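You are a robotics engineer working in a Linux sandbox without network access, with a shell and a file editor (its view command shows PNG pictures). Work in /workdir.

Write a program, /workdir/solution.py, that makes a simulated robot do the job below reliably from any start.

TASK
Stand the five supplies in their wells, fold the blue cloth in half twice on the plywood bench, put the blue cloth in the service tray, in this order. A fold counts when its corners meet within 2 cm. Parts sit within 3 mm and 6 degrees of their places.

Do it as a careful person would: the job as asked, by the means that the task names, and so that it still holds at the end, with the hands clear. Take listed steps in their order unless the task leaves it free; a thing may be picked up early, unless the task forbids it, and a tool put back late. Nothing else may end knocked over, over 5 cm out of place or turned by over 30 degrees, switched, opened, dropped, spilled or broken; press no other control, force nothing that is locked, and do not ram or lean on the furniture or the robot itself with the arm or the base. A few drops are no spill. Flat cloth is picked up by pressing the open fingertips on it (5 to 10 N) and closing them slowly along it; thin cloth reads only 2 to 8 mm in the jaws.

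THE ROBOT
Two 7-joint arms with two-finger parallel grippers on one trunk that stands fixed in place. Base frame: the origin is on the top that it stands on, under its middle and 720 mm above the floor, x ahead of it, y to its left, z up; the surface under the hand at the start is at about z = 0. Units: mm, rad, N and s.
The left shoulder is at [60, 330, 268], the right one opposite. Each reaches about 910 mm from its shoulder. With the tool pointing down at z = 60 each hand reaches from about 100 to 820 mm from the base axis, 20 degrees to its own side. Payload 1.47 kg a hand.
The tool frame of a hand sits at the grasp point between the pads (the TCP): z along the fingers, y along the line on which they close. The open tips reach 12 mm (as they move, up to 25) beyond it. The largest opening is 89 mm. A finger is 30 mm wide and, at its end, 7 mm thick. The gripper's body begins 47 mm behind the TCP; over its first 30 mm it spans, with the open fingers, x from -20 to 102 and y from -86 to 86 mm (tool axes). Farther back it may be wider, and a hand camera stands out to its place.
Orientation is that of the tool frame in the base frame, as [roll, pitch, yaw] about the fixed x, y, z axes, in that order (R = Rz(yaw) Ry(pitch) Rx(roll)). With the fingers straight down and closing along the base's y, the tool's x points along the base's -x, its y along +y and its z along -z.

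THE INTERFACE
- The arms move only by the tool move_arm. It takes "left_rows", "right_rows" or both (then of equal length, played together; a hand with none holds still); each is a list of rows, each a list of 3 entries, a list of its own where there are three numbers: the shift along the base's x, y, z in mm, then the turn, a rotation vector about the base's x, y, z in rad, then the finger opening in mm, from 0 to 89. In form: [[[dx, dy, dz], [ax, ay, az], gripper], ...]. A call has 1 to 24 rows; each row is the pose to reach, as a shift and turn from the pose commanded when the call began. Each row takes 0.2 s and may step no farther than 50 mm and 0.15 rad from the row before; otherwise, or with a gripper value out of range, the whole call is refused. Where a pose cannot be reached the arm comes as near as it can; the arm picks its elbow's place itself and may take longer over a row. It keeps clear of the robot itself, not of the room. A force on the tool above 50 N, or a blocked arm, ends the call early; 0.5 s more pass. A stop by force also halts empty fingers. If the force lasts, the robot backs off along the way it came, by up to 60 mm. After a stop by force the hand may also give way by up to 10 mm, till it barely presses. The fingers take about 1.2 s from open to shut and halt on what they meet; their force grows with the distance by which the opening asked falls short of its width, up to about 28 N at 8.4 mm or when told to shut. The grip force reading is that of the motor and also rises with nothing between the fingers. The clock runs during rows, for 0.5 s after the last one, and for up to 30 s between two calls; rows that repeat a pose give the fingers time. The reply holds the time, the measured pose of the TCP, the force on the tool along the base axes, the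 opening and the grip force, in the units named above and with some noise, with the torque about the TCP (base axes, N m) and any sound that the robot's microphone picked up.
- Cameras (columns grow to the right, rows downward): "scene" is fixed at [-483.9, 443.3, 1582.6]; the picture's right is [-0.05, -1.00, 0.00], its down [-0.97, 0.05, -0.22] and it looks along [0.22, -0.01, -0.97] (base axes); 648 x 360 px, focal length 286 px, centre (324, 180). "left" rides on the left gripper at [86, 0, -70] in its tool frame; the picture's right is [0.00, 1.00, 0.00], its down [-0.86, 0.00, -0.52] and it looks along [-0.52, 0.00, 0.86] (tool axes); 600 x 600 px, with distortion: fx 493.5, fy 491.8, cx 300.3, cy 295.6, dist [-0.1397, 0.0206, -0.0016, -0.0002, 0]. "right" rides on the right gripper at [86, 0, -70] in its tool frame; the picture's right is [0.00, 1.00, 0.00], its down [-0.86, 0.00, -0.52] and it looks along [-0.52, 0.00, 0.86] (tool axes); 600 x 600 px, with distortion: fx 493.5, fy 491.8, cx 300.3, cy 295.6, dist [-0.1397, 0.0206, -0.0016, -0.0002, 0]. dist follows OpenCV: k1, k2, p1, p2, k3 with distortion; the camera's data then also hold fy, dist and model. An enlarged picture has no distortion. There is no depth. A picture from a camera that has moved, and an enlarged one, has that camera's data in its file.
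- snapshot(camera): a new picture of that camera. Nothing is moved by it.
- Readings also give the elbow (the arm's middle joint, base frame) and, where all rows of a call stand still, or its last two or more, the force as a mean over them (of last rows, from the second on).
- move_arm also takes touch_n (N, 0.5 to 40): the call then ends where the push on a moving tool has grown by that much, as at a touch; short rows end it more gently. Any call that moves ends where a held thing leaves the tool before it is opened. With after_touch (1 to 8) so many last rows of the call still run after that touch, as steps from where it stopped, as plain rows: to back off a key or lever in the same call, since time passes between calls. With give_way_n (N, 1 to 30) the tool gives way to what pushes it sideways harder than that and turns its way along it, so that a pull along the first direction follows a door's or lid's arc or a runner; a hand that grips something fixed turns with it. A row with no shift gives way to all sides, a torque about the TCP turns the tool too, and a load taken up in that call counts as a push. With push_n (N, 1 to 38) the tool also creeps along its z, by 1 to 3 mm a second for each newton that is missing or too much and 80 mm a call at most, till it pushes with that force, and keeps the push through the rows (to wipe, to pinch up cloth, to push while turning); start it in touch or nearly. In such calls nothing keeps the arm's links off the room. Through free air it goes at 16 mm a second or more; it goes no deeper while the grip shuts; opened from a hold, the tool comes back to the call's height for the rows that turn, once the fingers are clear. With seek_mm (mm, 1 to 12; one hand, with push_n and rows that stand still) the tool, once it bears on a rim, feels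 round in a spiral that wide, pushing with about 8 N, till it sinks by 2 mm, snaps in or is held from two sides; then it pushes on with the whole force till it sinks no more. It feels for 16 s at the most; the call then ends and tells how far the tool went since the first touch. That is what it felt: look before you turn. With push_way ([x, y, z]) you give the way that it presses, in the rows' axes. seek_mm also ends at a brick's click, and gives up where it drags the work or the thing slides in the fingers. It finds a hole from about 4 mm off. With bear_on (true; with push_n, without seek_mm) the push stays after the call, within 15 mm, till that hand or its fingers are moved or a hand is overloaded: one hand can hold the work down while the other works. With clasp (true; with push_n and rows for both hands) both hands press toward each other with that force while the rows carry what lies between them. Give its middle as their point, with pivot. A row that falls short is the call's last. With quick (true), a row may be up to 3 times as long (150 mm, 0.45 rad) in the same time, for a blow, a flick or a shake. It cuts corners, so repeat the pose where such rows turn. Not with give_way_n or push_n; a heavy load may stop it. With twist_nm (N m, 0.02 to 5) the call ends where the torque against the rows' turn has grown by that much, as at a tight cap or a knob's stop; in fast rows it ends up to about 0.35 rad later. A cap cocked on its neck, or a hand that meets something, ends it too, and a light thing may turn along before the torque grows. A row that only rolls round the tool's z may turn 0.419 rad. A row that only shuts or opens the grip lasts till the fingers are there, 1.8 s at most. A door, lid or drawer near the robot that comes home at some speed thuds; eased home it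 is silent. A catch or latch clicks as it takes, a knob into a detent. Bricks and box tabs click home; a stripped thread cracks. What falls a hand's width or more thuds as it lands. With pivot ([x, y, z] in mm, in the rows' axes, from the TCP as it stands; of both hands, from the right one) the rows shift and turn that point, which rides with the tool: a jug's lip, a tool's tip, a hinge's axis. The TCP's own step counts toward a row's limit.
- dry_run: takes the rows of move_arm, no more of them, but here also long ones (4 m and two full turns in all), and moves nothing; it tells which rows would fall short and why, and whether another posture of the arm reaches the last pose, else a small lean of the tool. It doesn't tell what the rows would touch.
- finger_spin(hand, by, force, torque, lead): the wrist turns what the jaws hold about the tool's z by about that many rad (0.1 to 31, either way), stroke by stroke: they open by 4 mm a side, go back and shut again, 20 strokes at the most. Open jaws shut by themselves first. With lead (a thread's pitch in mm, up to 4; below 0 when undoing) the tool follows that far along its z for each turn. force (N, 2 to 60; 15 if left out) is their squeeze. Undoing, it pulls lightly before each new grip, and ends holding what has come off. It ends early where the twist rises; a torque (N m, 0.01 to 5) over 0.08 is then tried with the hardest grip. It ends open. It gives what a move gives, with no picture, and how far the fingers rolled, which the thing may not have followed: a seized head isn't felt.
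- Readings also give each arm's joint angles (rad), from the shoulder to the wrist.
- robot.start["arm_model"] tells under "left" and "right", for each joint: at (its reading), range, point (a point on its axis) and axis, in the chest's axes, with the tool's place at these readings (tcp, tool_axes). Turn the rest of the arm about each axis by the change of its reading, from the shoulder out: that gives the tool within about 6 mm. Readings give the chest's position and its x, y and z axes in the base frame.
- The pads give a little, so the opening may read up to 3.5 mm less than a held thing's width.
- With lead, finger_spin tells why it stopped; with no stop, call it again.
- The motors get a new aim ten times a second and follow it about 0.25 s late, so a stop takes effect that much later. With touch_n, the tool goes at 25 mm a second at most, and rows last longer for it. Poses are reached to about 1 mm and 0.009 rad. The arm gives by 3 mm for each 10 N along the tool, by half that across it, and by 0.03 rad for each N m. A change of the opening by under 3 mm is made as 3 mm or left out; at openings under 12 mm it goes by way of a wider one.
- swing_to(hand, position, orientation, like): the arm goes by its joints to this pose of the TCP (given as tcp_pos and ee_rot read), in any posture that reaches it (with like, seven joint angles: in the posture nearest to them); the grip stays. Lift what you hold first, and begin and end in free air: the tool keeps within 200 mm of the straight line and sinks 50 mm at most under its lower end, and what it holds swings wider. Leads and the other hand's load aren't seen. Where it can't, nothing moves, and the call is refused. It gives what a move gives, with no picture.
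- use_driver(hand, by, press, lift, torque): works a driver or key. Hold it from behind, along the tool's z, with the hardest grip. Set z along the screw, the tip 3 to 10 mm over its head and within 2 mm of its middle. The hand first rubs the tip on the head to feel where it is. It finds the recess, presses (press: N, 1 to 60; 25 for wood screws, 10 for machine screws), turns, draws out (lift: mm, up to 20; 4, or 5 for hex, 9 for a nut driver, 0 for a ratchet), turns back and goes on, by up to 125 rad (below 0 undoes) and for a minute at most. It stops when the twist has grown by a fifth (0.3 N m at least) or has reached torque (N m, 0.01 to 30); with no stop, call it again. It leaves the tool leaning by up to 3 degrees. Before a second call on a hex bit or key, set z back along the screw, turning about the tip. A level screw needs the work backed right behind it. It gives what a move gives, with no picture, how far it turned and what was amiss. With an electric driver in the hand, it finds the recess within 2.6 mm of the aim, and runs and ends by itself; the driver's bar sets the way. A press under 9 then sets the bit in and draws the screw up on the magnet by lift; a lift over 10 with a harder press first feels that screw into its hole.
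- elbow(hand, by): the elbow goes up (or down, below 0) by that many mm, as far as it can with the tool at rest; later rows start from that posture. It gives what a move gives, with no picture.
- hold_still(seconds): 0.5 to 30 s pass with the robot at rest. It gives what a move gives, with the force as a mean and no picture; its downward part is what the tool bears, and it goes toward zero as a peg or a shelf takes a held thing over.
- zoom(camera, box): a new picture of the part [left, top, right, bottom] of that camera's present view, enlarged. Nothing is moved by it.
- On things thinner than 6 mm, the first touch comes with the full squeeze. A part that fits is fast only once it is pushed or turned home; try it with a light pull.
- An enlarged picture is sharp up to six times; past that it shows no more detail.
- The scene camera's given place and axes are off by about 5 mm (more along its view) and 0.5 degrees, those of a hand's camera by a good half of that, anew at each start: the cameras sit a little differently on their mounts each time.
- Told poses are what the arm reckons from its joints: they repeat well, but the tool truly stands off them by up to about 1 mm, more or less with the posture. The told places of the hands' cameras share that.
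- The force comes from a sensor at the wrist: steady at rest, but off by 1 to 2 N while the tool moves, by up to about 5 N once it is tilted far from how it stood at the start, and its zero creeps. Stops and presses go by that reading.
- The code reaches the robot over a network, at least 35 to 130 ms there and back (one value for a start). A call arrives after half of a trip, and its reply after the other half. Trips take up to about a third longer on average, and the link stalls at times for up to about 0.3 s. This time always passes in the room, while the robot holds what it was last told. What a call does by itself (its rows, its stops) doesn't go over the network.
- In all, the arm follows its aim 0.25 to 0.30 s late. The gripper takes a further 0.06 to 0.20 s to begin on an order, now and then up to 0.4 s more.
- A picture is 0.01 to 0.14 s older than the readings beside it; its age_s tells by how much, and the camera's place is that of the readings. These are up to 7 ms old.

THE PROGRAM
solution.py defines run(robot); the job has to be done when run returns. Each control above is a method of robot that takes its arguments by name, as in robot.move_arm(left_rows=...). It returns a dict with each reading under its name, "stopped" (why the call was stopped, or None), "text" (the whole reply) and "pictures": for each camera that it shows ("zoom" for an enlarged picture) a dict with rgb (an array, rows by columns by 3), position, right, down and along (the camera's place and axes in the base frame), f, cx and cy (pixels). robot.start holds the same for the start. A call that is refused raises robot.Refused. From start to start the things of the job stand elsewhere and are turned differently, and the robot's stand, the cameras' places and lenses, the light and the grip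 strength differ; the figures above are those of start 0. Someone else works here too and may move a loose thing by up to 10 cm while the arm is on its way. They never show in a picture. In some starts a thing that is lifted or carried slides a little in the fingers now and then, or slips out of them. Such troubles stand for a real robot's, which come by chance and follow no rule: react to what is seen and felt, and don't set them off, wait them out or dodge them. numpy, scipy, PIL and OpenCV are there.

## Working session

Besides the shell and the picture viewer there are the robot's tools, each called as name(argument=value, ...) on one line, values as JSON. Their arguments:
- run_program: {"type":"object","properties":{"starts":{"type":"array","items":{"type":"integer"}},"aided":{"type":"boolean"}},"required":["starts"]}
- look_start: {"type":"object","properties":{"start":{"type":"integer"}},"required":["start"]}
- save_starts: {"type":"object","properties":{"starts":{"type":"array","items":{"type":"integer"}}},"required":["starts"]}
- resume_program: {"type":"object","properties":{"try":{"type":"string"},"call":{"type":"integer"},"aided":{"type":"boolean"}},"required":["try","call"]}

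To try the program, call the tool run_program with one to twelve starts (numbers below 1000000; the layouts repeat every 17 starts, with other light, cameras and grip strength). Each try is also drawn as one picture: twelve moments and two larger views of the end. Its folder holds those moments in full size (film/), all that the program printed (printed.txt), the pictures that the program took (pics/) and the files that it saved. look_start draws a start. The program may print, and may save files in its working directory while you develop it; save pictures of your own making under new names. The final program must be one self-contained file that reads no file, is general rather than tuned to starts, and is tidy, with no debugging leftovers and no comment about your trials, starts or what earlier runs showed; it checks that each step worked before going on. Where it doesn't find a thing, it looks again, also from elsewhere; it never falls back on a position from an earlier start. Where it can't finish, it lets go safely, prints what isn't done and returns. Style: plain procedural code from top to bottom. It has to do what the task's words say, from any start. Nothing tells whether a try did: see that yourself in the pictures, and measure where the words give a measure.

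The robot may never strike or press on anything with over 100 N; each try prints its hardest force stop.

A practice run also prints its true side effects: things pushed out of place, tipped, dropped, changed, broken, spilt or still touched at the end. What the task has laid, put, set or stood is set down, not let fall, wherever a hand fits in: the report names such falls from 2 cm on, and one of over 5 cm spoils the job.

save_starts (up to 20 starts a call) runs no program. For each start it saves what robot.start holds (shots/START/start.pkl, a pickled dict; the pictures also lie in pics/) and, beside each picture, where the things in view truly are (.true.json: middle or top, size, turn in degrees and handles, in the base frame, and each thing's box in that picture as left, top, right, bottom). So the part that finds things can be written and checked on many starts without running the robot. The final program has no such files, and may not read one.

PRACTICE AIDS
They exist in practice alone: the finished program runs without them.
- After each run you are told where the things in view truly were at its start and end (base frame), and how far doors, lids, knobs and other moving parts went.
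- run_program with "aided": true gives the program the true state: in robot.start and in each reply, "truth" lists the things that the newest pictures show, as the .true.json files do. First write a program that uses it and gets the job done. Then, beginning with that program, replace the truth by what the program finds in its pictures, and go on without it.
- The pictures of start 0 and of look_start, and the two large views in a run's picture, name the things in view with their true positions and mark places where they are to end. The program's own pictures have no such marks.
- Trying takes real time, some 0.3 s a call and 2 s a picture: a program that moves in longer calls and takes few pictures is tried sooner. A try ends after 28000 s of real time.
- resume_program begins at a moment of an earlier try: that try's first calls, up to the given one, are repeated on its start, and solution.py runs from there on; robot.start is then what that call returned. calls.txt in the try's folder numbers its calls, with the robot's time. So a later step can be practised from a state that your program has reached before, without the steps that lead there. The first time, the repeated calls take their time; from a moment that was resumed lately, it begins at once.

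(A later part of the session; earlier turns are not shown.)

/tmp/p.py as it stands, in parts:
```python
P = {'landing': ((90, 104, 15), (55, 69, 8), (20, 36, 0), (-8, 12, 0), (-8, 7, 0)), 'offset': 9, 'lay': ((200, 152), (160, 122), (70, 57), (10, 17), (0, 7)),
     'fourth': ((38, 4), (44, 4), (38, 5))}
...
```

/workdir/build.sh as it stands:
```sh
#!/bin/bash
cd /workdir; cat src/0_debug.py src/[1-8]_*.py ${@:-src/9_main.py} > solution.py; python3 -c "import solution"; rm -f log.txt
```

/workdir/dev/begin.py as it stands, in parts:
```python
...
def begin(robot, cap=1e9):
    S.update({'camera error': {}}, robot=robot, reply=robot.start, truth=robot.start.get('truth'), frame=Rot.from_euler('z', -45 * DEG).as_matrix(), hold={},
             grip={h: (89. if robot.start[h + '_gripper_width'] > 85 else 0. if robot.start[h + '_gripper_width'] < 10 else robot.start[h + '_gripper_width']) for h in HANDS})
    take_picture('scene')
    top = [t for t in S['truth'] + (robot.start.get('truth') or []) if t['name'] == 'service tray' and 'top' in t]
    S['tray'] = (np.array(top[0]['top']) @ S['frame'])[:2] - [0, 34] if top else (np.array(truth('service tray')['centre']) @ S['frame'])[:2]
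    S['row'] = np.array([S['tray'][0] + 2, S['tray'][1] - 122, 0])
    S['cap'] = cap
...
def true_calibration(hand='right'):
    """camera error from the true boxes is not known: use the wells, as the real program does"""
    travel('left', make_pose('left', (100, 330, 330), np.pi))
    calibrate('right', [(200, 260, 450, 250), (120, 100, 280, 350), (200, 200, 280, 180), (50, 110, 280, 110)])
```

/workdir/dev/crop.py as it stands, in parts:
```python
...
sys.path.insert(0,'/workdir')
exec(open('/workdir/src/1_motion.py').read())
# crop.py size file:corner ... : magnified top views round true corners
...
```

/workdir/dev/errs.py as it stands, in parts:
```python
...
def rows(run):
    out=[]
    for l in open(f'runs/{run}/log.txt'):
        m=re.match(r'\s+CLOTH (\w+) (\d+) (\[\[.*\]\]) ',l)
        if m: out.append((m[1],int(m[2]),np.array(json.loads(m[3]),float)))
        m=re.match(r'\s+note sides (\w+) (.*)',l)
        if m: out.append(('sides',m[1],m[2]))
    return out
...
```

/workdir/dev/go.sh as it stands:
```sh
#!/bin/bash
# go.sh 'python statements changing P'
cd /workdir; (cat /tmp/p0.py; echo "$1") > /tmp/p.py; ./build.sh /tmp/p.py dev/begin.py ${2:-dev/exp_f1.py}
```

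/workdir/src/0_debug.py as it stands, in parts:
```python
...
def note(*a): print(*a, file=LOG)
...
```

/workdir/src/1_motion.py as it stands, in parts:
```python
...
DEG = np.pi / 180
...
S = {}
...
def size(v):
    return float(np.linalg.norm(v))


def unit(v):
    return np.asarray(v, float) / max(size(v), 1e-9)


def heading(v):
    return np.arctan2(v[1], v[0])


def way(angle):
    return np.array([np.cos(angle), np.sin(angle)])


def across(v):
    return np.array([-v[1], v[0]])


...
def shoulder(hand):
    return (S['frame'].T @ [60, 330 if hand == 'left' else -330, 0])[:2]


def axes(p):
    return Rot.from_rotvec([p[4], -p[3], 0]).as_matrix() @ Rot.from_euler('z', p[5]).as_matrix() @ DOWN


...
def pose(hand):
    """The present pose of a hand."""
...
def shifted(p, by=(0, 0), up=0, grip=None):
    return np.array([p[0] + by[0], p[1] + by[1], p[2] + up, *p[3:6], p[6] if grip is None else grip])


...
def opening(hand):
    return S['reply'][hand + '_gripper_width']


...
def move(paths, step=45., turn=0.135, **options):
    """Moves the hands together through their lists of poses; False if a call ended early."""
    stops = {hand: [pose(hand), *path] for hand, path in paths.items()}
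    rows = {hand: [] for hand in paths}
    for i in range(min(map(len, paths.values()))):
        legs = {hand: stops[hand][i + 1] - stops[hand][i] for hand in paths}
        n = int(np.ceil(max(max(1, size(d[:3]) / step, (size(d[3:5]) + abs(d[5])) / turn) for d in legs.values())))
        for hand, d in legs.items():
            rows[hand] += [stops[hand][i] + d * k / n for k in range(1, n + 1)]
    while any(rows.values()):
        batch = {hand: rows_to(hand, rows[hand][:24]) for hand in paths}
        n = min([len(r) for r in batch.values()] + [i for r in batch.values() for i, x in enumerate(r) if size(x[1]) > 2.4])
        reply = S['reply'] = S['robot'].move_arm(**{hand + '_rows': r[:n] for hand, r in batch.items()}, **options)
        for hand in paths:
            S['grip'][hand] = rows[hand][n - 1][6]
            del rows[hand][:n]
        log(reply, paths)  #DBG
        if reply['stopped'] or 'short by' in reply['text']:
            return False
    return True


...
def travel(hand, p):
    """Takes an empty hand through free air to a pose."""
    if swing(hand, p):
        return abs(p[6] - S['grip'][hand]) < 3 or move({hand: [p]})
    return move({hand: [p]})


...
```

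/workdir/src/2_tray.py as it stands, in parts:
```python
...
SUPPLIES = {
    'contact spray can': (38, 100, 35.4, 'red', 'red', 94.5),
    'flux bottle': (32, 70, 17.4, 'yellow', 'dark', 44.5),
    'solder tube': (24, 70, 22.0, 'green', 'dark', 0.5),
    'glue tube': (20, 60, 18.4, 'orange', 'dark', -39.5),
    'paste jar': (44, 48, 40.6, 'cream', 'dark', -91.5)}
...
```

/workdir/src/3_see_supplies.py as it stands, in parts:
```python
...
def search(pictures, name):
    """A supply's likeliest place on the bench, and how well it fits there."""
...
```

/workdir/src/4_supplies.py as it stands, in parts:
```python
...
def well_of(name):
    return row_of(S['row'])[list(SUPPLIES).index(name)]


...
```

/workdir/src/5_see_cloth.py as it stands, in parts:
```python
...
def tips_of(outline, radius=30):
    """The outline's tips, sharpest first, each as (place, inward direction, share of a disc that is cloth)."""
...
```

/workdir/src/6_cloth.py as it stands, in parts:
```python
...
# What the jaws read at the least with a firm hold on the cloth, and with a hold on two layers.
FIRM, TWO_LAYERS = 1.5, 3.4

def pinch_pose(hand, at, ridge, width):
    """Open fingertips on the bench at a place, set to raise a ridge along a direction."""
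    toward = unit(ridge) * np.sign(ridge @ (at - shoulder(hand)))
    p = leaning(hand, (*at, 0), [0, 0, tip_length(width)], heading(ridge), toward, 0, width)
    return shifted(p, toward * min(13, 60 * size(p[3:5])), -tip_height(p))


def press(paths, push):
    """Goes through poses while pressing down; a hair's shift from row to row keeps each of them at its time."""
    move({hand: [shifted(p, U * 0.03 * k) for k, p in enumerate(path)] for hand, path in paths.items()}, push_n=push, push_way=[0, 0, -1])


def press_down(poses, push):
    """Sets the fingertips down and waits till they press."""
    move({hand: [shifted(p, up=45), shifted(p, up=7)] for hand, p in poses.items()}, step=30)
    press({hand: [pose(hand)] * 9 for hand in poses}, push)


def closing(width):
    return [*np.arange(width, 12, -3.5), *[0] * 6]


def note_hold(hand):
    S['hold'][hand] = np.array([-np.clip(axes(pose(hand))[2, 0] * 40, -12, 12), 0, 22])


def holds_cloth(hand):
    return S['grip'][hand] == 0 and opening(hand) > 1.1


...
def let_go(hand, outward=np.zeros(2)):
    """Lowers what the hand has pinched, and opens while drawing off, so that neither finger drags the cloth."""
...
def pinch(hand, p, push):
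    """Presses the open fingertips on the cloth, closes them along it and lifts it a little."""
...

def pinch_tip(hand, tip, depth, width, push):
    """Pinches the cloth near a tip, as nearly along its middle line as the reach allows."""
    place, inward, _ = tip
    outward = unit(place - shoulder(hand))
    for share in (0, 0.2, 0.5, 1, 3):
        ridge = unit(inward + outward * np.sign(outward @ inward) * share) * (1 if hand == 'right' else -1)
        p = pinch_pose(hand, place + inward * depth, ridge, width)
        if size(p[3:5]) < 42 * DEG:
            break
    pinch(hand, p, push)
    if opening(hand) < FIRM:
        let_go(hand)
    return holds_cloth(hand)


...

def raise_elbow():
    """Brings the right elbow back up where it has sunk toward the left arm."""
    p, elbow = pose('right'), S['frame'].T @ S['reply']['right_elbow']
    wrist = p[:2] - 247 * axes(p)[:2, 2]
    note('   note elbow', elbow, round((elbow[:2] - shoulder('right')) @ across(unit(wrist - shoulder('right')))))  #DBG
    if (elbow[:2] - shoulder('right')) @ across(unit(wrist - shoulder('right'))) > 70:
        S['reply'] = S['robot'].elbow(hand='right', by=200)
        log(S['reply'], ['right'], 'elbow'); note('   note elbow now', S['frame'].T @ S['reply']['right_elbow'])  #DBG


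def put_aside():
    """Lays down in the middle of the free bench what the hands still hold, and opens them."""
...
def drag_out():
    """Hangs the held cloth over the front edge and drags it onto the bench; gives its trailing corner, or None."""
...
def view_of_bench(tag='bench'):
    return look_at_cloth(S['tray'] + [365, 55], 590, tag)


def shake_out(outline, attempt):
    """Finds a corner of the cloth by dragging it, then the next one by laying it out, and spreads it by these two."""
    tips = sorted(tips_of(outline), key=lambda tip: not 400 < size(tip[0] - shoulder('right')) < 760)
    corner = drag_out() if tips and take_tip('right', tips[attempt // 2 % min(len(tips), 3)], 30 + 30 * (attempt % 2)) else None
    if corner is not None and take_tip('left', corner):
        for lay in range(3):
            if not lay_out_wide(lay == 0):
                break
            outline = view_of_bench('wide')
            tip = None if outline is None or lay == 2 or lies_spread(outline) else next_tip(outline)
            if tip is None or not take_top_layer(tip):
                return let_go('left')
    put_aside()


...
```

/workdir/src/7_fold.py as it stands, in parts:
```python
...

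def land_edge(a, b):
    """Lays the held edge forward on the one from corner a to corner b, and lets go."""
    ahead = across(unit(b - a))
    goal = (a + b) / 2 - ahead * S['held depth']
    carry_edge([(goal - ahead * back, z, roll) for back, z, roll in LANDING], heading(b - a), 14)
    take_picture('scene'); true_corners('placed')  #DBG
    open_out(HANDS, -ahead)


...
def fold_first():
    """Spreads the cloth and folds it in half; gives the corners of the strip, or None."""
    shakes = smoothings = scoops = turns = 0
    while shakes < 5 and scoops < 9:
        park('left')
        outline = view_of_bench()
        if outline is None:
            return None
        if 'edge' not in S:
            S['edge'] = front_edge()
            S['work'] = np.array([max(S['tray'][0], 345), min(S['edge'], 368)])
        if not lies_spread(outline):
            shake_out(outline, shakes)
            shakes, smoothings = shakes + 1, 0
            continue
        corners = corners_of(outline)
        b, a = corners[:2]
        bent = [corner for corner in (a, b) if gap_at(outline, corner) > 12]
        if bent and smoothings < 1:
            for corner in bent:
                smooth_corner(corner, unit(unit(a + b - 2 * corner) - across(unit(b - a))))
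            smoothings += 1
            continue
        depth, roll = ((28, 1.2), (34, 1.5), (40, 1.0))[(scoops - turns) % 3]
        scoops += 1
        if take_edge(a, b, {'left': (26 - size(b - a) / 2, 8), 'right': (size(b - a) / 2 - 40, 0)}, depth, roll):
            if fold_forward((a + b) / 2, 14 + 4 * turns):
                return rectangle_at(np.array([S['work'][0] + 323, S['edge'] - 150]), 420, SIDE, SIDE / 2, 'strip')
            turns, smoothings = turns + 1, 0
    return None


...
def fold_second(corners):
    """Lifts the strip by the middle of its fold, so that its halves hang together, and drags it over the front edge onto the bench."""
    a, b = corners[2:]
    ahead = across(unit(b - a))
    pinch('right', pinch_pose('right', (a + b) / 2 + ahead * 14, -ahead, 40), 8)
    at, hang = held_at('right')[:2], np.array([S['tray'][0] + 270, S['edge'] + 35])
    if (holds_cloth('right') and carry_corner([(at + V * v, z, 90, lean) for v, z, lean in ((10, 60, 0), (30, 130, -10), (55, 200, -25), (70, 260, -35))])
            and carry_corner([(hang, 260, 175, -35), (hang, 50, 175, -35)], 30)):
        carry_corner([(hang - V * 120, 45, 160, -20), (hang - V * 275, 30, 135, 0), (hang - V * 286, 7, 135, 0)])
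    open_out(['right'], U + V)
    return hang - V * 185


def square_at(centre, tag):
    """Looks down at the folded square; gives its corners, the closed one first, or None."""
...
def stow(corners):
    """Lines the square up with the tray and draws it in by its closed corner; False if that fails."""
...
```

View /tmp/m.png

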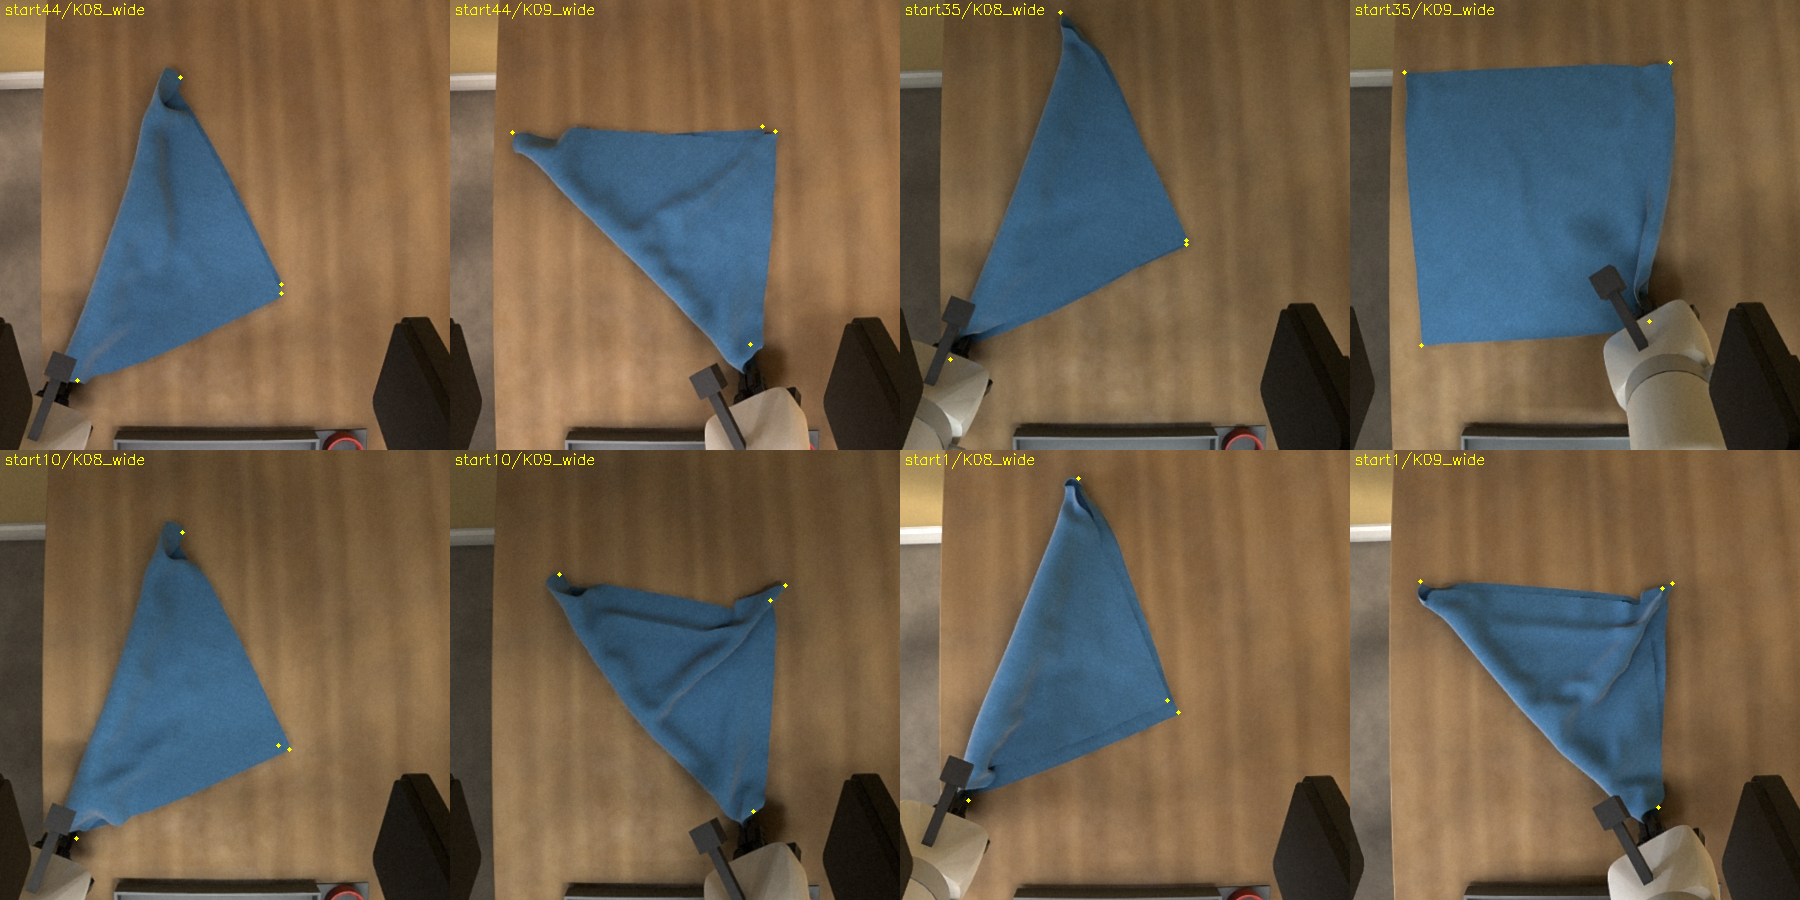

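```bash
cd /workdir; grep -E "note test|CLOTH lifted" runs/075_start10/log.txt | sed 's/, /,/g' | cut -c1-120; for r in runs/091_start* runs/071_start*; do echo $r $(grep -m1 -A8 "CLOTH wide" $r/log.txt | grep -E "CLOTH wide" | head -1 | python3 -c "
import sys,re,json,numpy as np
l=sys.stdin.read(); C=np.array(json.loads(re.search(r'\[\[.*\]\]',l)[0])); i=np.argmax(C[:,1]-C[:,0]); a,b=C[(i+1)%4],C[(i+3)%4]
if a[2]<b[2]: a,b=b,a
print((a-b).tolist(), int(np.linalg.norm(a-b)))") $(grep -m1 -A14 "CLOTH wide" $r/log.txt | grep -m1 pinched | awk '{print $NF}'); done
```

```text
   note test 30 18 8 0 z 3.2 w 1.9
   CLOTH lifted 108 [[664,81,1],[552,323,9],[662,69,54],[925,192,1]] [267,280,295,284,54,395] 0.44 54.0
   note test 30 24 8 0 z 3.2 w 2.3
   CLOTH lifted 132 [[661,81,1],[552,324,9],[659,62,53],[923,189,1]] [266,286,297,283,55,395] 0.45 53.0
   note test 38 36 1.5 0 z 3.2 w 3.4
   CLOTH lifted 164 [[660,82,56],[552,322,9],[655,59,64],[912,168,1]] [267,287,286,272,25,391] 0.42 65.0
   note test 38 36 3 0 z 2.8 w 4.2
   CLOTH lifted 191 [[654,77,55],[552,322,9],[651,54,64],[904,155,1]] [269,291,280,268,25,390] 0.43 64.0
   note test 38 26 3 0 z 3.5 w 4.2
   CLOTH lifted 221 [[644,77,55],[552,322,9],[639,54,63],[899,146,1]] [265,287,282,269,25,388] 0.42 63.0
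   note test 30 24 8 90 z 2.5 w 0.0
   CLOTH lifted 247 [[631,71,3],[552,323,7],[626,49,4],[899,147,1]] [264,284,291,278,23,389] 0.47 32.0
   note test 38 36 3 90 z 2.1 w 1.5
   CLOTH lifted 271 [[628,72,5],[553,322,8],[609,69,35],[899,147,1]] [261,261,303,282,36,388] 0.46 51.0
   note test 30 20 14 0 z 2.7 w 2.3
   CLOTH lifted 296 [[627,70,4],[553,322,8],[615,47,51],[899,147,1]] [263,286,306,283,54,388] 0.46 51.0
runs/091_start34 [-69, 55, 3] 88 2.4
runs/091_start35 [5, 0, 0] 5 4.5
runs/091_start36 [-74, -40, 0] 84 1.5
runs/091_start37 [-42, -9, 1] 42 1.6
runs/091_start39 [-9, -23, 11] 27 2.1
runs/091_start44 [-11, 0, 0] 11 4.4
runs/091_start45 [-18, -19, 0] 26 1.4
runs/091_start46 [-29, -74, 12] 80 0.9
runs/091_start47 [-7, -30, 7] 31 2.3
runs/091_start48 [-8, -36, 0] 36 2.4
runs/091_start49 [-50, -185, 8] 191 2.4
runs/091_start50 [-9, -65, 0] 65 1.6
runs/071_start0 [0, 240, 21] 240 2.7
runs/071_start1 [15, 14, 3] 20 3.6
runs/071_start10 [-4, -14, 0] 14 4.2
runs/071_start15 [-10, -26, 0] 27 2.7
runs/071_start2 [-82, -142, 8] 164 2.1
runs/071_start3 [-112, 73, 0] 133 3.6
runs/071_start4 [-46, -23, 0] 51 2.3
runs/071_start5 [0, -72, 6] 72 0.0
runs/071_start6 [-14, 17, 0] 22 0.0
runs/071_start7 [33, 14, 3] 35 2.7
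runs/071_start8 [-16, -28, 1] 32 2.0
runs/071_start9 [-31, -119, 8] 123 0.7
```

```bash
cd /workdir; mkdir -p dev/old/v7; cp src/*.py dev/old/v7/; python3 - <<'E'
p='src/6_cloth.py'; s=open(p).read()
s=s.replace("FIRM, TWO_LAYERS = 1.5, 3.4","FIRM, TWO_LAYERS = 1.75, 3.4")
a=s.index('def pinch_tip('); b=s.index('def raise_elbow(')
s=s[:a]+'''def pinch_at(hand, at, along, width, push):
    """Pinches up a ridge at a place, as nearly along a direction as the reach allows; False if the hold isn't firm."""
    outward = unit(at - shoulder(hand))
    for share in (0, 0.2, 0.5, 1, 3):
        ridge = unit(along + outward * np.sign(outward @ along) * share) * (1 if hand == 'right' else -1)
        p = pinch_pose(hand, at, ridge, width)
        if size(p[3:5]) < 42 * DEG:
            break
    pinch(hand, p, push)
    if opening(hand) < FIRM:
        let_go(hand)
    return holds_cloth(hand)


def take_tip(hand, tip, depth=30):
    place, inward, _ = tip
    return any(pinch_at(hand, place + inward * (depth + more), inward, 36, push) for more, push in ((0, 8), (8, 12), (14, 10)))


def take_top_layer(tip):
    """Takes only the uppermost layer near a square tip, by narrow pinches of the right hand beside its edges."""
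    place, inward, _ = tip
    for side, distance, width in ((-1, 62, 20), (1, 62, 20), (0, 30, 20), (-1, 100, 24), (1, 100, 18)):
        if holds_cloth('right'):
            let_go('right')
        along = way(heading(inward) - side * 45 * DEG)
        if pinch_at('right', place + along * distance + across(along) * side * 21, along, width, 12) and opening('right') < TWO_LAYERS:
            break
    return holds_cloth('right')


'''+s[b:]
s=s.replace('''            if tip is None or not take_top_layer(tip):
                return let_go('left')''','''            if tip is None or not take_tip('right', tip, 38) or opening('right') > TWO_LAYERS and not take_top_layer(tip):
                return let_go('left')''')
a=s.index('def shake_out('); b=s.index("    if corner is not None and take_tip('left'")
s=s[:a]+'''def handy_tips(outline):
    return sorted(tips_of(outline), key=lambda tip: not 400 < size(tip[0] - shoulder('right')) < 760)


def tumble(tip):
    """Lifts the cloth by one layer and lays it in a loose heap, so that no layers lie together any more."""
    if take_top_layer(tip):
        put_aside()


def shake_out(outline):
    """Finds a corner of the cloth by dragging it, then the next one by laying it out, and spreads it by these two."""
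    corner = drag_out() if any(take_tip('right', tip) for tip in handy_tips(outline)[:2]) else None
'''+s[b:]
open(p,'w').write(s)

p='src/7_fold.py'; s=open(p).read()
s=s.replace('''            shake_out(outline, shakes)
            shakes, smoothings = shakes + 1, 0
            continue''','''            if shaken:
                tumble(min(handy_tips(outline)[:3], key=lambda tip: abs(tip[2] - 0.25)))
            else:
                shake_out(outline)
            shakes, smoothings, shaken = shakes + 1, 0, not shaken
            continue''')
s=s.replace('''    shakes = smoothings = scoops = turns = 0
    while shakes < 5 and''','''    shakes = smoothings = scoops = turns = shaken = 0
    while shakes < 9 and''')
s=s.replace("{'left': (26 - size(b - a) / 2, 8)","{'left': (38 - size(b - a) / 2, 8)")
s=s.replace("            land_edge(a, b)\n","            land_edge(a + [2, -2], b + [2, -6])\n")
a=s.index("    pinch('right', pinch_pose('right', (a + b) / 2 + ahead * 14"); b=s.index("    at, hang = held_at")
s=s[:a]+'''    for inside, width, push in P['napkin']:
        p = pinch_pose('right', (a + b) / 2 + ahead * inside, -ahead, width)
        travel('right', shifted(p, up=110))
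        press_down({'right': p}, push)
        press({'right': [shifted(pose('right'), grip=w) for w in closing(width)]}, push)
        note('   note pinched napkin', inside, width, opening('right'))  #DBG
        if opening('right') > TWO_LAYERS + 0.1:
            break
        press({'right': [shifted(pose('right'), grip=w) for w in [*np.arange(12, width, 3.5), width, width]]}, push)
        move({'right': [shifted(pose('right'), up=60)]})
    note_hold('right')
'''+s[b:]
s=s.replace("for v, z, lean in ((10, 60, 0),","for v, z, lean in ((0, 16, 0), (10, 60, 0),")
open(p,'w').write(s)

p='src/1_motion.py'; s=open(p).read()
s=s.replace('''    while any(rows.values()):
        batch''','''    check_cans(rows)  #DBG
    while any(rows.values()):
        batch''')
open(p,'w').write(s)
open('src/0_debug.py','a').write('''
def check_cans(rows):
    if 'edge' not in S: return
    body = [[x, y, z] for z, xs, ys in ((24, (-15, 15), (-20, 20)), (-20, (-15, 15), (-55, 55)), (-47, (-20, 40, 102), (-86, -43, 0, 43, 86)), (-77, (-40, 40, 105), (-86, -43, 0, 43, 86)), (-130, (-50, 0, 50), (-50, 0, 50)), (-200, (-50, 0, 50), (-50, 0, 50))) for x in xs for y in ys if not (x > 50 and abs(y) > 50)]
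    for hand, ps in rows.items():
        best = (999,)
        for p in ps:
            pts = p[:3] + np.array(body) @ axes(p).T
            for name, s in SUPPLIES.items():
                gap = np.maximum(np.linalg.norm(pts[:, :2] - well_of(name), axis=1) - s[0] / 2, pts[:, 2] - s[1] - 4).min()
                if gap < best[0]: best = (round(gap), name, p[:3].round().tolist())
        if best[0] < 45: note('   note CAN', hand, best)
''')
E
cat > dev/exp_cloth.py <<'E'

def run(robot):
    begin(robot, P['cap'])
    try:
        true_calibration()
        pick = int(robot.start['right_tcp_pos'][0] * 10 + S['camera error']['right'][0] * 1e4) % 2
        for cycle in range(P['cycles']):
            P['napkin'] = P['variants'][(pick + cycle) % 2]
            corners = fold_first()
            if corners is None:
                print('no strip'); outline = view_of_bench(); tumble(max(tips_of(outline)[:4], key=lambda t: t[0] @ [1, 1])); continue
            S['diagonal'] = V
            corners = square_at(fold_second(corners), 'square')
            if corners is not None and cycle == P['cycles'] - 1:
                print('stowed', stow(corners))
            elif cycle < P['cycles'] - 1:
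                outline = view_of_bench(); tumble(max(tips_of(outline), key=lambda t: t[0][1]))
    except Late:
        print('late')
E
dev/go.sh "P.update(cap=560, cycles=2, variants=[((22,46,8),(34,54,12),(14,56,10)), ((34,50,8),(22,54,12),(14,56,10))])" dev/exp_cloth.py
```

```text
(no output)
```

run_program(starts=[51,52,53,55,57,58,59,60,61,63,64,66], aided=true)

```text
start 51: the program ran to its end; ended at 589 s after 244 calls; force stops 0; side effects: screen cloth is still touched; picture: runs/094_start51/film.png
truly, at the start (base frame, mm): contact spray can middle [162.0, -55.0, 62.0], turned 104.0 degrees; flux bottle middle [249.0, 13.0, 47.0], turned -58.0 degrees; paste jar middle [175.0, 136.0, 36.0], turned -151.0 degrees; blue cloth middle [616.0, -557.0, 20.0], its own corners [[680.0, -662.0, 4.0], [686.0, -559.0, 2.0], [576.0, -476.0, 1.0], [577.0, -641.0, 5.0]], 24% lying open; plywood bench top [134.0, -219.0, 0.0], turned 135.0 degrees; service tray top [370.0, -153.0, 4.0], turned 135.0 degrees; service tray middle [346.0, -177.0, 15.0], turned 135.0 degrees; supplies mat middle [203.0, 25.0, 6.0], turned 136.0 degrees
truly, at the end (base frame, mm): contact spray can middle [162.0, -55.0, 62.0], turned 104.0 degrees; flux bottle middle [249.0, 13.0, 47.0], turned -58.0 degrees; blue cloth middle [683.0, -348.0, 7.0], its own corners [[617.0, -141.0, 1.0], [589.0, -327.0, 2.0], [727.0, -517.0, 8.0], [540.0, -434.0, 1.0]], 47% lying open; plywood bench top [134.0, -219.0, 0.0], turned 135.0 degrees; service tray top [370.0, -153.0, 4.0], turned 135.0 degrees; service tray middle [346.0, -177.0, 15.0], turned 135.0 degrees
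late

start 52: the program ran to its end; ended at 574 s after 231 calls; force stops 0; side effects: screen cloth is still touched; picture: runs/094_start52/film.png
truly, at the start (base frame, mm): contact spray can middle [99.0, 173.0, 62.0], turned 23.0 degrees; flux bottle middle [139.0, 110.0, 47.0], turned 151.0 degrees; solder tube middle [165.0, 4.0, 47.0], turned 27.0 degrees; glue tube middle [10.0, 170.0, 10.0], turned 43.0 degrees; paste jar middle [194.0, 144.0, 36.0], turned -33.0 degrees; blue cloth middle [483.0, -496.0, 21.0], its own corners [[532.0, -598.0, 8.0], [553.0, -506.0, 1.0], [461.0, -428.0, 1.0], [420.0, -587.0, 9.0]], 22% lying open; plywood bench top [64.0, -149.0, 0.0], turned 135.0 degrees; service tray top [300.0, -82.0, 4.0], turned 135.0 degrees; service tray middle [276.0, -106.0, 15.0], turned 135.0 degrees; supplies mat middle [134.0, 106.0, 6.0], turned 135.0 degrees
truly, at the end (base frame, mm): paste jar middle [194.0, 144.0, 36.0], turned -33.0 degrees; blue cloth middle [609.0, -399.0, 3.0], its own corners [[414.0, -341.0, 4.0], [594.0, -586.0, 1.0], [832.0, -454.0, 4.0], [648.0, -187.0, 24.0]], 87% lying open; plywood bench top [64.0, -149.0, 0.0], turned 135.0 degrees; service tray middle [276.0, -106.0, 15.0], turned 135.0 degrees
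late

start 53: the program ran to its end; ended at 561 s after 238 calls; force stops 0; side effects: screen cloth is still touched; picture: runs/094_start53/film.png
truly, at the start (base frame, mm): contact spray can middle [147.0, -28.0, 62.0], turned -109.0 degrees; flux bottle middle [65.0, 171.0, 16.0], turned 45.0 degrees; solder tube middle [249.0, 184.0, 12.0], turned -36.0 degrees; glue tube middle [120.0, 214.0, 10.0], turned 40.0 degrees; paste jar middle [124.0, 49.0, 36.0], turned 52.0 degrees; blue cloth middle [532.0, -486.0, 24.0], its own corners [[607.0, -559.0, 3.0], [600.0, -480.0, 1.0], [505.0, -403.0, 2.0], [486.0, -577.0, 1.0]], 19% lying open; plywood bench top [99.0, -184.0, 0.0], turned 135.0 degrees; service tray top [335.0, -117.0, 4.0], turned 135.0 degrees; service tray middle [311.0, -141.0, 15.0], turned 135.0 degrees; supplies mat middle [170.0, 71.0, 6.0], turned 135.0 degrees
truly, at the end (base frame, mm): contact spray can middle [147.0, -28.0, 62.0], turned -109.0 degrees; flux bottle middle [65.0, 171.0, 16.0], turned 45.0 degrees; solder tube middle [249.0, 184.0, 12.0], turned -36.0 degrees; glue tube middle [120.0, 214.0, 10.0], turned 40.0 degrees; paste jar middle [124.0, 49.0, 36.0], turned 52.0 degrees; blue cloth middle [420.0, -330.0, 21.0], its own corners [[428.0, -216.0, 13.0], [480.0, -276.0, 39.0], [532.0, -254.0, 1.0], [458.0, -346.0, 22.0]], 21% lying open; plywood bench top [99.0, -184.0, 0.0], turned 135.0 degrees; service tray top [335.0, -117.0, 4.0], turned 135.0 degrees; service tray middle [311.0, -141.0, 15.0], turned 135.0 degrees; supplies mat middle [170.0, 71.0, 6.0], turned 135.0 degrees
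late

start 55: the program ran to its end; ended at 572 s after 234 calls; force stops 0; side effects: screen cloth is still touched; picture: runs/094_start55/film.png
truly, at the start (base frame, mm): contact spray can middle [235.0, 30.0, 62.0], turned 41.0 degrees; flux bottle middle [128.0, -6.0, 47.0], turned 164.0 degrees; solder tube middle [314.0, 61.0, 47.0], turned -116.0 degrees; glue tube middle [131.0, -85.0, 10.0], turned 129.0 degrees; paste jar middle [188.0, 87.0, 36.0], turned 138.0 degrees; blue cloth middle [640.0, -556.0, 21.0], its own corners [[640.0, -674.0, 1.0], [713.0, -604.0, 1.0], [637.0, -485.0, 1.0], [590.0, -624.0, 6.0]], 21% lying open; service tray top [370.0, -153.0, 4.0], turned 135.0 degrees; service tray middle [346.0, -177.0, 15.0], turned 135.0 degrees; supplies mat middle [176.0, 69.0, 6.0], turned 131.0 degrees
truly, at the end (base frame, mm): contact spray can middle [235.0, 30.0, 62.0], turned 41.0 degrees; solder tube middle [314.0, 61.0, 47.0], turned -116.0 degrees; paste jar middle [188.0, 87.0, 36.0], turned 138.0 degrees; blue cloth middle [658.0, -296.0, 16.0], its own corners [[489.0, -218.0, 4.0], [647.0, -176.0, 7.0], [771.0, -431.0, 4.0], [699.0, -412.0, 1.0]], 33% lying open; plywood bench top [134.0, -219.0, 0.0], turned 135.0 degrees; service tray top [370.0, -153.0, 4.0], turned 135.0 degrees; service tray middle [346.0, -177.0, 15.0], turned 135.0 degrees
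late

start 57: the program ran to its end; ended at 587 s after 253 calls; force stops 0; side effects: screen cloth is still touched; picture: runs/094_start57/film.png
truly, at the start (base frame, mm): contact spray can middle [184.0, 59.0, 62.0], turned 41.0 degrees; flux bottle middle [196.0, -39.0, 47.0], turned -137.0 degrees; paste jar middle [240.0, 6.0, 36.0], turned -123.0 degrees; blue cloth middle [583.0, -537.0, 22.0], its own corners [[600.0, -658.0, 1.0], [649.0, -555.0, 1.0], [581.0, -459.0, 1.0], [526.0, -615.0, 2.0]], 22% lying open; service tray top [370.0, -153.0, 4.0], turned 135.0 degrees; service tray middle [346.0, -177.0, 15.0], turned 135.0 degrees; supplies mat middle [198.0, 42.0, 6.0], turned 134.0 degrees
truly, at the end (base frame, mm): contact spray can middle [184.0, 59.0, 62.0], turned 41.0 degrees; flux bottle middle [196.0, -39.0, 47.0], turned -137.0 degrees; paste jar middle [240.0, 6.0, 36.0], turned -123.0 degrees; blue cloth middle [656.0, -314.0, 160.0], its own corners [[714.0, -319.0, 68.0], [668.0, -313.0, 63.0], [669.0, -327.0, 46.0], [680.0, -323.0, 46.0]], 10% lying open; service tray top [370.0, -153.0, 4.0], turned 135.0 degrees; supplies mat middle [198.0, 42.0, 6.0], turned 134.0 degrees; service tray middle [346.0, -177.0, 15.0], turned 135.0 degrees
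late

start 58: the program ran to its end; ended at 583 s after 241 calls; force stops 0; side effects: screen cloth is still touched; picture: runs/094_start58/film.png
truly, at the start (base frame, mm): contact spray can middle [141.0, -39.0, 62.0], turned -34.0 degrees; blue cloth middle [528.0, -497.0, 20.0], its own corners [[628.0, -580.0, 9.0], [605.0, -502.0, 1.0], [489.0, -401.0, 1.0], [509.0, -562.0, 26.0]], 24% lying open; plywood bench top [99.0, -184.0, 0.0], turned 135.0 degrees; service tray top [335.0, -117.0, 4.0], turned 135.0 degrees; service tray middle [311.0, -141.0, 15.0], turned 135.0 degrees; supplies mat middle [163.0, 76.0, 6.0], turned 132.0 degrees
truly, at the end (base frame, mm): contact spray can middle [141.0, -39.0, 62.0], turned -34.0 degrees; paste jar middle [233.0, 48.0, 36.0], turned 19.0 degrees; blue cloth middle [642.0, -313.0, 8.0], its own corners [[589.0, -88.0, 8.0], [483.0, -366.0, 20.0], [761.0, -437.0, 26.0], [582.0, -375.0, 1.0]], 50% lying open; plywood bench top [99.0, -184.0, 0.0], turned 135.0 degrees; service tray top [335.0, -117.0, 4.0], turned 135.0 degrees; service tray middle [311.0, -141.0, 15.0], turned 135.0 degrees
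late

start 59: the program ran to its end; ended at 565 s after 233 calls; force stops 0; side effects: none; picture: runs/094_start59/film.png
truly, at the start (base frame, mm): contact spray can middle [76.0, 152.0, 19.0], turned -132.0 degrees; solder tube middle [151.0, -103.0, 12.0], turned 139.0 degrees; blue cloth middle [590.0, -598.0, 21.0], its own corners [[658.0, -687.0, 8.0], [667.0, -590.0, 1.0], [561.0, -501.0, 1.0], [540.0, -690.0, 1.0]], 20% lying open; plywood bench top [134.0, -219.0, 0.0], turned 135.0 degrees; service tray top [370.0, -153.0, 4.0], turned 135.0 degrees; service tray middle [346.0, -177.0, 15.0], turned 135.0 degrees; supplies mat middle [205.0, 35.0, 6.0], turned 135.0 degrees
truly, at the end (base frame, mm): contact spray can middle [76.0, 152.0, 19.0], turned -132.0 degrees; solder tube middle [151.0, -103.0, 12.0], turned 139.0 degrees; paste jar middle [273.0, 175.0, 22.0], turned -47.0 degrees; blue cloth middle [589.0, -353.0, 16.0], its own corners [[683.0, -358.0, 2.0], [643.0, -282.0, 4.0], [652.0, -322.0, 14.0], [589.0, -381.0, 1.0]], 19% lying open; plywood bench top [134.0, -219.0, 0.0], turned 135.0 degrees; service tray top [370.0, -153.0, 4.0], turned 135.0 degrees; supplies mat middle [205.0, 35.0, 6.0], turned 135.0 degrees
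late

start 60: the program ran to its end; ended at 563 s after 244 calls; force stops 0; side effects: none; picture: runs/094_start60/film.png
truly, at the start (base frame, mm): contact spray can middle [290.0, 58.0, 62.0], turned -96.0 degrees; flux bottle middle [159.0, -37.0, 47.0], turned -71.0 degrees; paste jar middle [198.0, 58.0, 36.0], turned 125.0 degrees; blue cloth middle [648.0, -522.0, 22.0], its own corners [[683.0, -641.0, 5.0], [724.0, -525.0, 1.0], [661.0, -422.0, 1.0], [553.0, -574.0, 1.0]], 21% lying open; plywood bench top [134.0, -219.0, 0.0], turned 135.0 degrees; service tray top [370.0, -153.0, 4.0], turned 135.0 degrees; service tray middle [346.0, -177.0, 15.0], turned 135.0 degrees; supplies mat middle [203.0, 56.0, 6.0], turned 124.0 degrees
truly, at the end (base frame, mm): contact spray can middle [290.0, 58.0, 62.0], turned -96.0 degrees; flux bottle middle [159.0, -37.0, 47.0], turned -71.0 degrees; paste jar middle [198.0, 58.0, 36.0], turned 125.0 degrees; blue cloth middle [651.0, -347.0, 3.0], its own corners [[826.0, -411.0, 2.0], [591.0, -183.0, 10.0], [588.0, -183.0, 3.0], [791.0, -424.0, 10.0]], 51% lying open; plywood bench top [134.0, -219.0, 0.0], turned 135.0 degrees; service tray top [370.0, -153.0, 4.0], turned 135.0 degrees; supplies mat middle [203.0, 56.0, 6.0], turned 124.0 degrees; service tray middle [346.0, -177.0, 15.0], turned 135.0 degrees
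late

start 61: the program ran to its end; ended at 567 s after 221 calls; force stops 0; side effects: screen cloth is still touched; picture: runs/094_start61/film.png
truly, at the start (base frame, mm): contact spray can middle [208.0, 76.0, 62.0], turned 38.0 degrees; solder tube middle [121.0, -48.0, 12.0], turned 123.0 degrees; paste jar middle [297.0, 72.0, 36.0], turned -89.0 degrees; blue cloth middle [633.0, -511.0, 19.0], its own corners [[647.0, -644.0, 1.0], [702.0, -546.0, 2.0], [656.0, -405.0, 1.0], [554.0, -566.0, 1.0]], 27% lying open; plywood bench top [134.0, -219.0, 0.0], turned 135.0 degrees; service tray top [370.0, -153.0, 4.0], turned 135.0 degrees; service tray middle [346.0, -177.0, 15.0], turned 135.0 degrees; supplies mat middle [210.0, 62.0, 6.0], turned 123.0 degrees
truly, at the end (base frame, mm): contact spray can middle [208.0, 76.0, 62.0], turned 38.0 degrees; solder tube middle [121.0, -48.0, 12.0], turned 123.0 degrees; paste jar middle [297.0, 72.0, 36.0], turned -89.0 degrees; blue cloth middle [644.0, -318.0, 11.0], its own corners [[632.0, -136.0, 1.0], [564.0, -221.0, 3.0], [754.0, -441.0, 5.0], [631.0, -442.0, 3.0]], 35% lying open; plywood bench top [134.0, -219.0, 0.0], turned 135.0 degrees; service tray top [370.0, -153.0, 4.0], turned 135.0 degrees; service tray middle [346.0, -177.0, 15.0], turned 135.0 degrees
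late

start 63: the program ran to its end; ended at 518 s after 246 calls; force stops 0; side effects: none; picture: runs/094_start63/film.png
truly, at the start (base frame, mm): contact spray can middle [378.0, 98.0, 19.0], turned 134.0 degrees; flux bottle middle [201.0, 159.0, 47.0], turned 61.0 degrees; solder tube middle [273.0, -32.0, 47.0], turned 105.0 degrees; glue tube middle [242.0, 71.0, 42.0], turned 175.0 degrees; paste jar middle [191.0, 27.0, 36.0], turned -174.0 degrees; blue cloth middle [538.0, -599.0, 20.0], its own corners [[578.0, -715.0, 1.0], [611.0, -613.0, 1.0], [508.0, -500.0, 1.0], [458.0, -667.0, 22.0]], 24% lying open; service tray top [370.0, -153.0, 4.0], turned 135.0 degrees; service tray middle [346.0, -177.0, 15.0], turned 135.0 degrees; supplies mat middle [211.0, 40.0, 6.0], turned 134.0 degrees
truly, at the end (base frame, mm): contact spray can middle [378.0, 98.0, 19.0], turned 134.0 degrees; solder tube middle [273.0, -32.0, 47.0], turned 105.0 degrees; glue tube middle [242.0, 71.0, 42.0], turned 175.0 degrees; paste jar middle [191.0, 27.0, 36.0], turned -174.0 degrees; blue cloth middle [367.0, -160.0, 10.0], its own corners [[467.0, -169.0, 5.0], [445.0, -179.0, 11.0], [483.0, -172.0, 21.0], [489.0, -174.0, 5.0]], 27% lying open; service tray top [370.0, -153.0, 4.0], turned 135.0 degrees; service tray middle [346.0, -177.0, 15.0], turned 135.0 degrees; supplies mat middle [211.0, 40.0, 6.0], turned 134.0 degrees
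stowed True

start 64: the program ran to its end; ended at 553 s after 235 calls; force stops 0; side effects: none; picture: runs/094_start64/film.png
truly, at the start (base frame, mm): contact spray can middle [101.0, 124.0, 62.0], turned 129.0 degrees; flux bottle middle [318.0, 120.0, 16.0], turned 134.0 degrees; paste jar middle [223.0, 130.0, 36.0], turned 120.0 degrees; blue cloth middle [591.0, -548.0, 19.0], its own corners [[650.0, -647.0, 12.0], [660.0, -549.0, 1.0], [571.0, -490.0, 1.0], [484.0, -640.0, 1.0]], 23% lying open; plywood bench top [99.0, -184.0, 0.0], turned 135.0 degrees; service tray top [335.0, -117.0, 4.0], turned 135.0 degrees; service tray middle [311.0, -141.0, 15.0], turned 135.0 degrees; supplies mat middle [160.0, 68.0, 6.0], turned 134.0 degrees
truly, at the end (base frame, mm): contact spray can middle [101.0, 124.0, 62.0], turned 129.0 degrees; flux bottle middle [318.0, 120.0, 16.0], turned 134.0 degrees; paste jar middle [223.0, 130.0, 36.0], turned 120.0 degrees; blue cloth middle [561.0, -286.0, 8.0], its own corners [[627.0, -207.0, 2.0], [684.0, -257.0, 3.0], [646.0, -210.0, 3.0], [630.0, -220.0, 12.0]], 27% lying open; plywood bench top [99.0, -184.0, 0.0], turned 135.0 degrees; service tray top [335.0, -117.0, 4.0], turned 135.0 degrees; service tray middle [311.0, -141.0, 15.0], turned 135.0 degrees; supplies mat middle [160.0, 68.0, 6.0], turned 134.0 degrees

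start 66: the program ran to its end; ended at 577 s after 232 calls; force stops 0; side effects: screen cloth is still touched; picture: runs/094_start66/film.png
truly, at the start (base frame, mm): contact spray can middle [216.0, 65.0, 62.0], turned -113.0 degrees; flux bottle middle [114.0, 159.0, 47.0], turned 14.0 degrees; solder tube middle [125.0, 67.0, 47.0], turned 105.0 degrees; blue cloth middle [558.0, -431.0, 22.0], its own corners [[617.0, -528.0, 10.0], [620.0, -424.0, 1.0], [548.0, -343.0, 1.0], [523.0, -533.0, 2.0]], 20% lying open; plywood bench top [134.0, -149.0, 0.0], turned 135.0 degrees; service tray top [371.0, -82.0, 4.0], turned 135.0 degrees; service tray middle [346.0, -106.0, 15.0], turned 135.0 degrees; supplies mat middle [197.0, 119.0, 6.0], turned 135.0 degrees
truly, at the end (base frame, mm): contact spray can middle [216.0, 65.0, 62.0], turned -113.0 degrees; flux bottle middle [114.0, 159.0, 47.0], turned 14.0 degrees; solder tube middle [125.0, 67.0, 47.0], turned 105.0 degrees; blue cloth middle [653.0, -287.0, 4.0], its own corners [[592.0, -363.0, 7.0], [638.0, -55.0, 14.0], [463.0, -319.0, 7.0], [747.0, -490.0, 3.0]], 61% lying open; plywood bench top [134.0, -149.0, 0.0], turned 135.0 degrees; service tray top [371.0, -82.0, 4.0], turned 135.0 degrees; service tray middle [346.0, -106.0, 15.0], turned 135.0 degrees
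late
```

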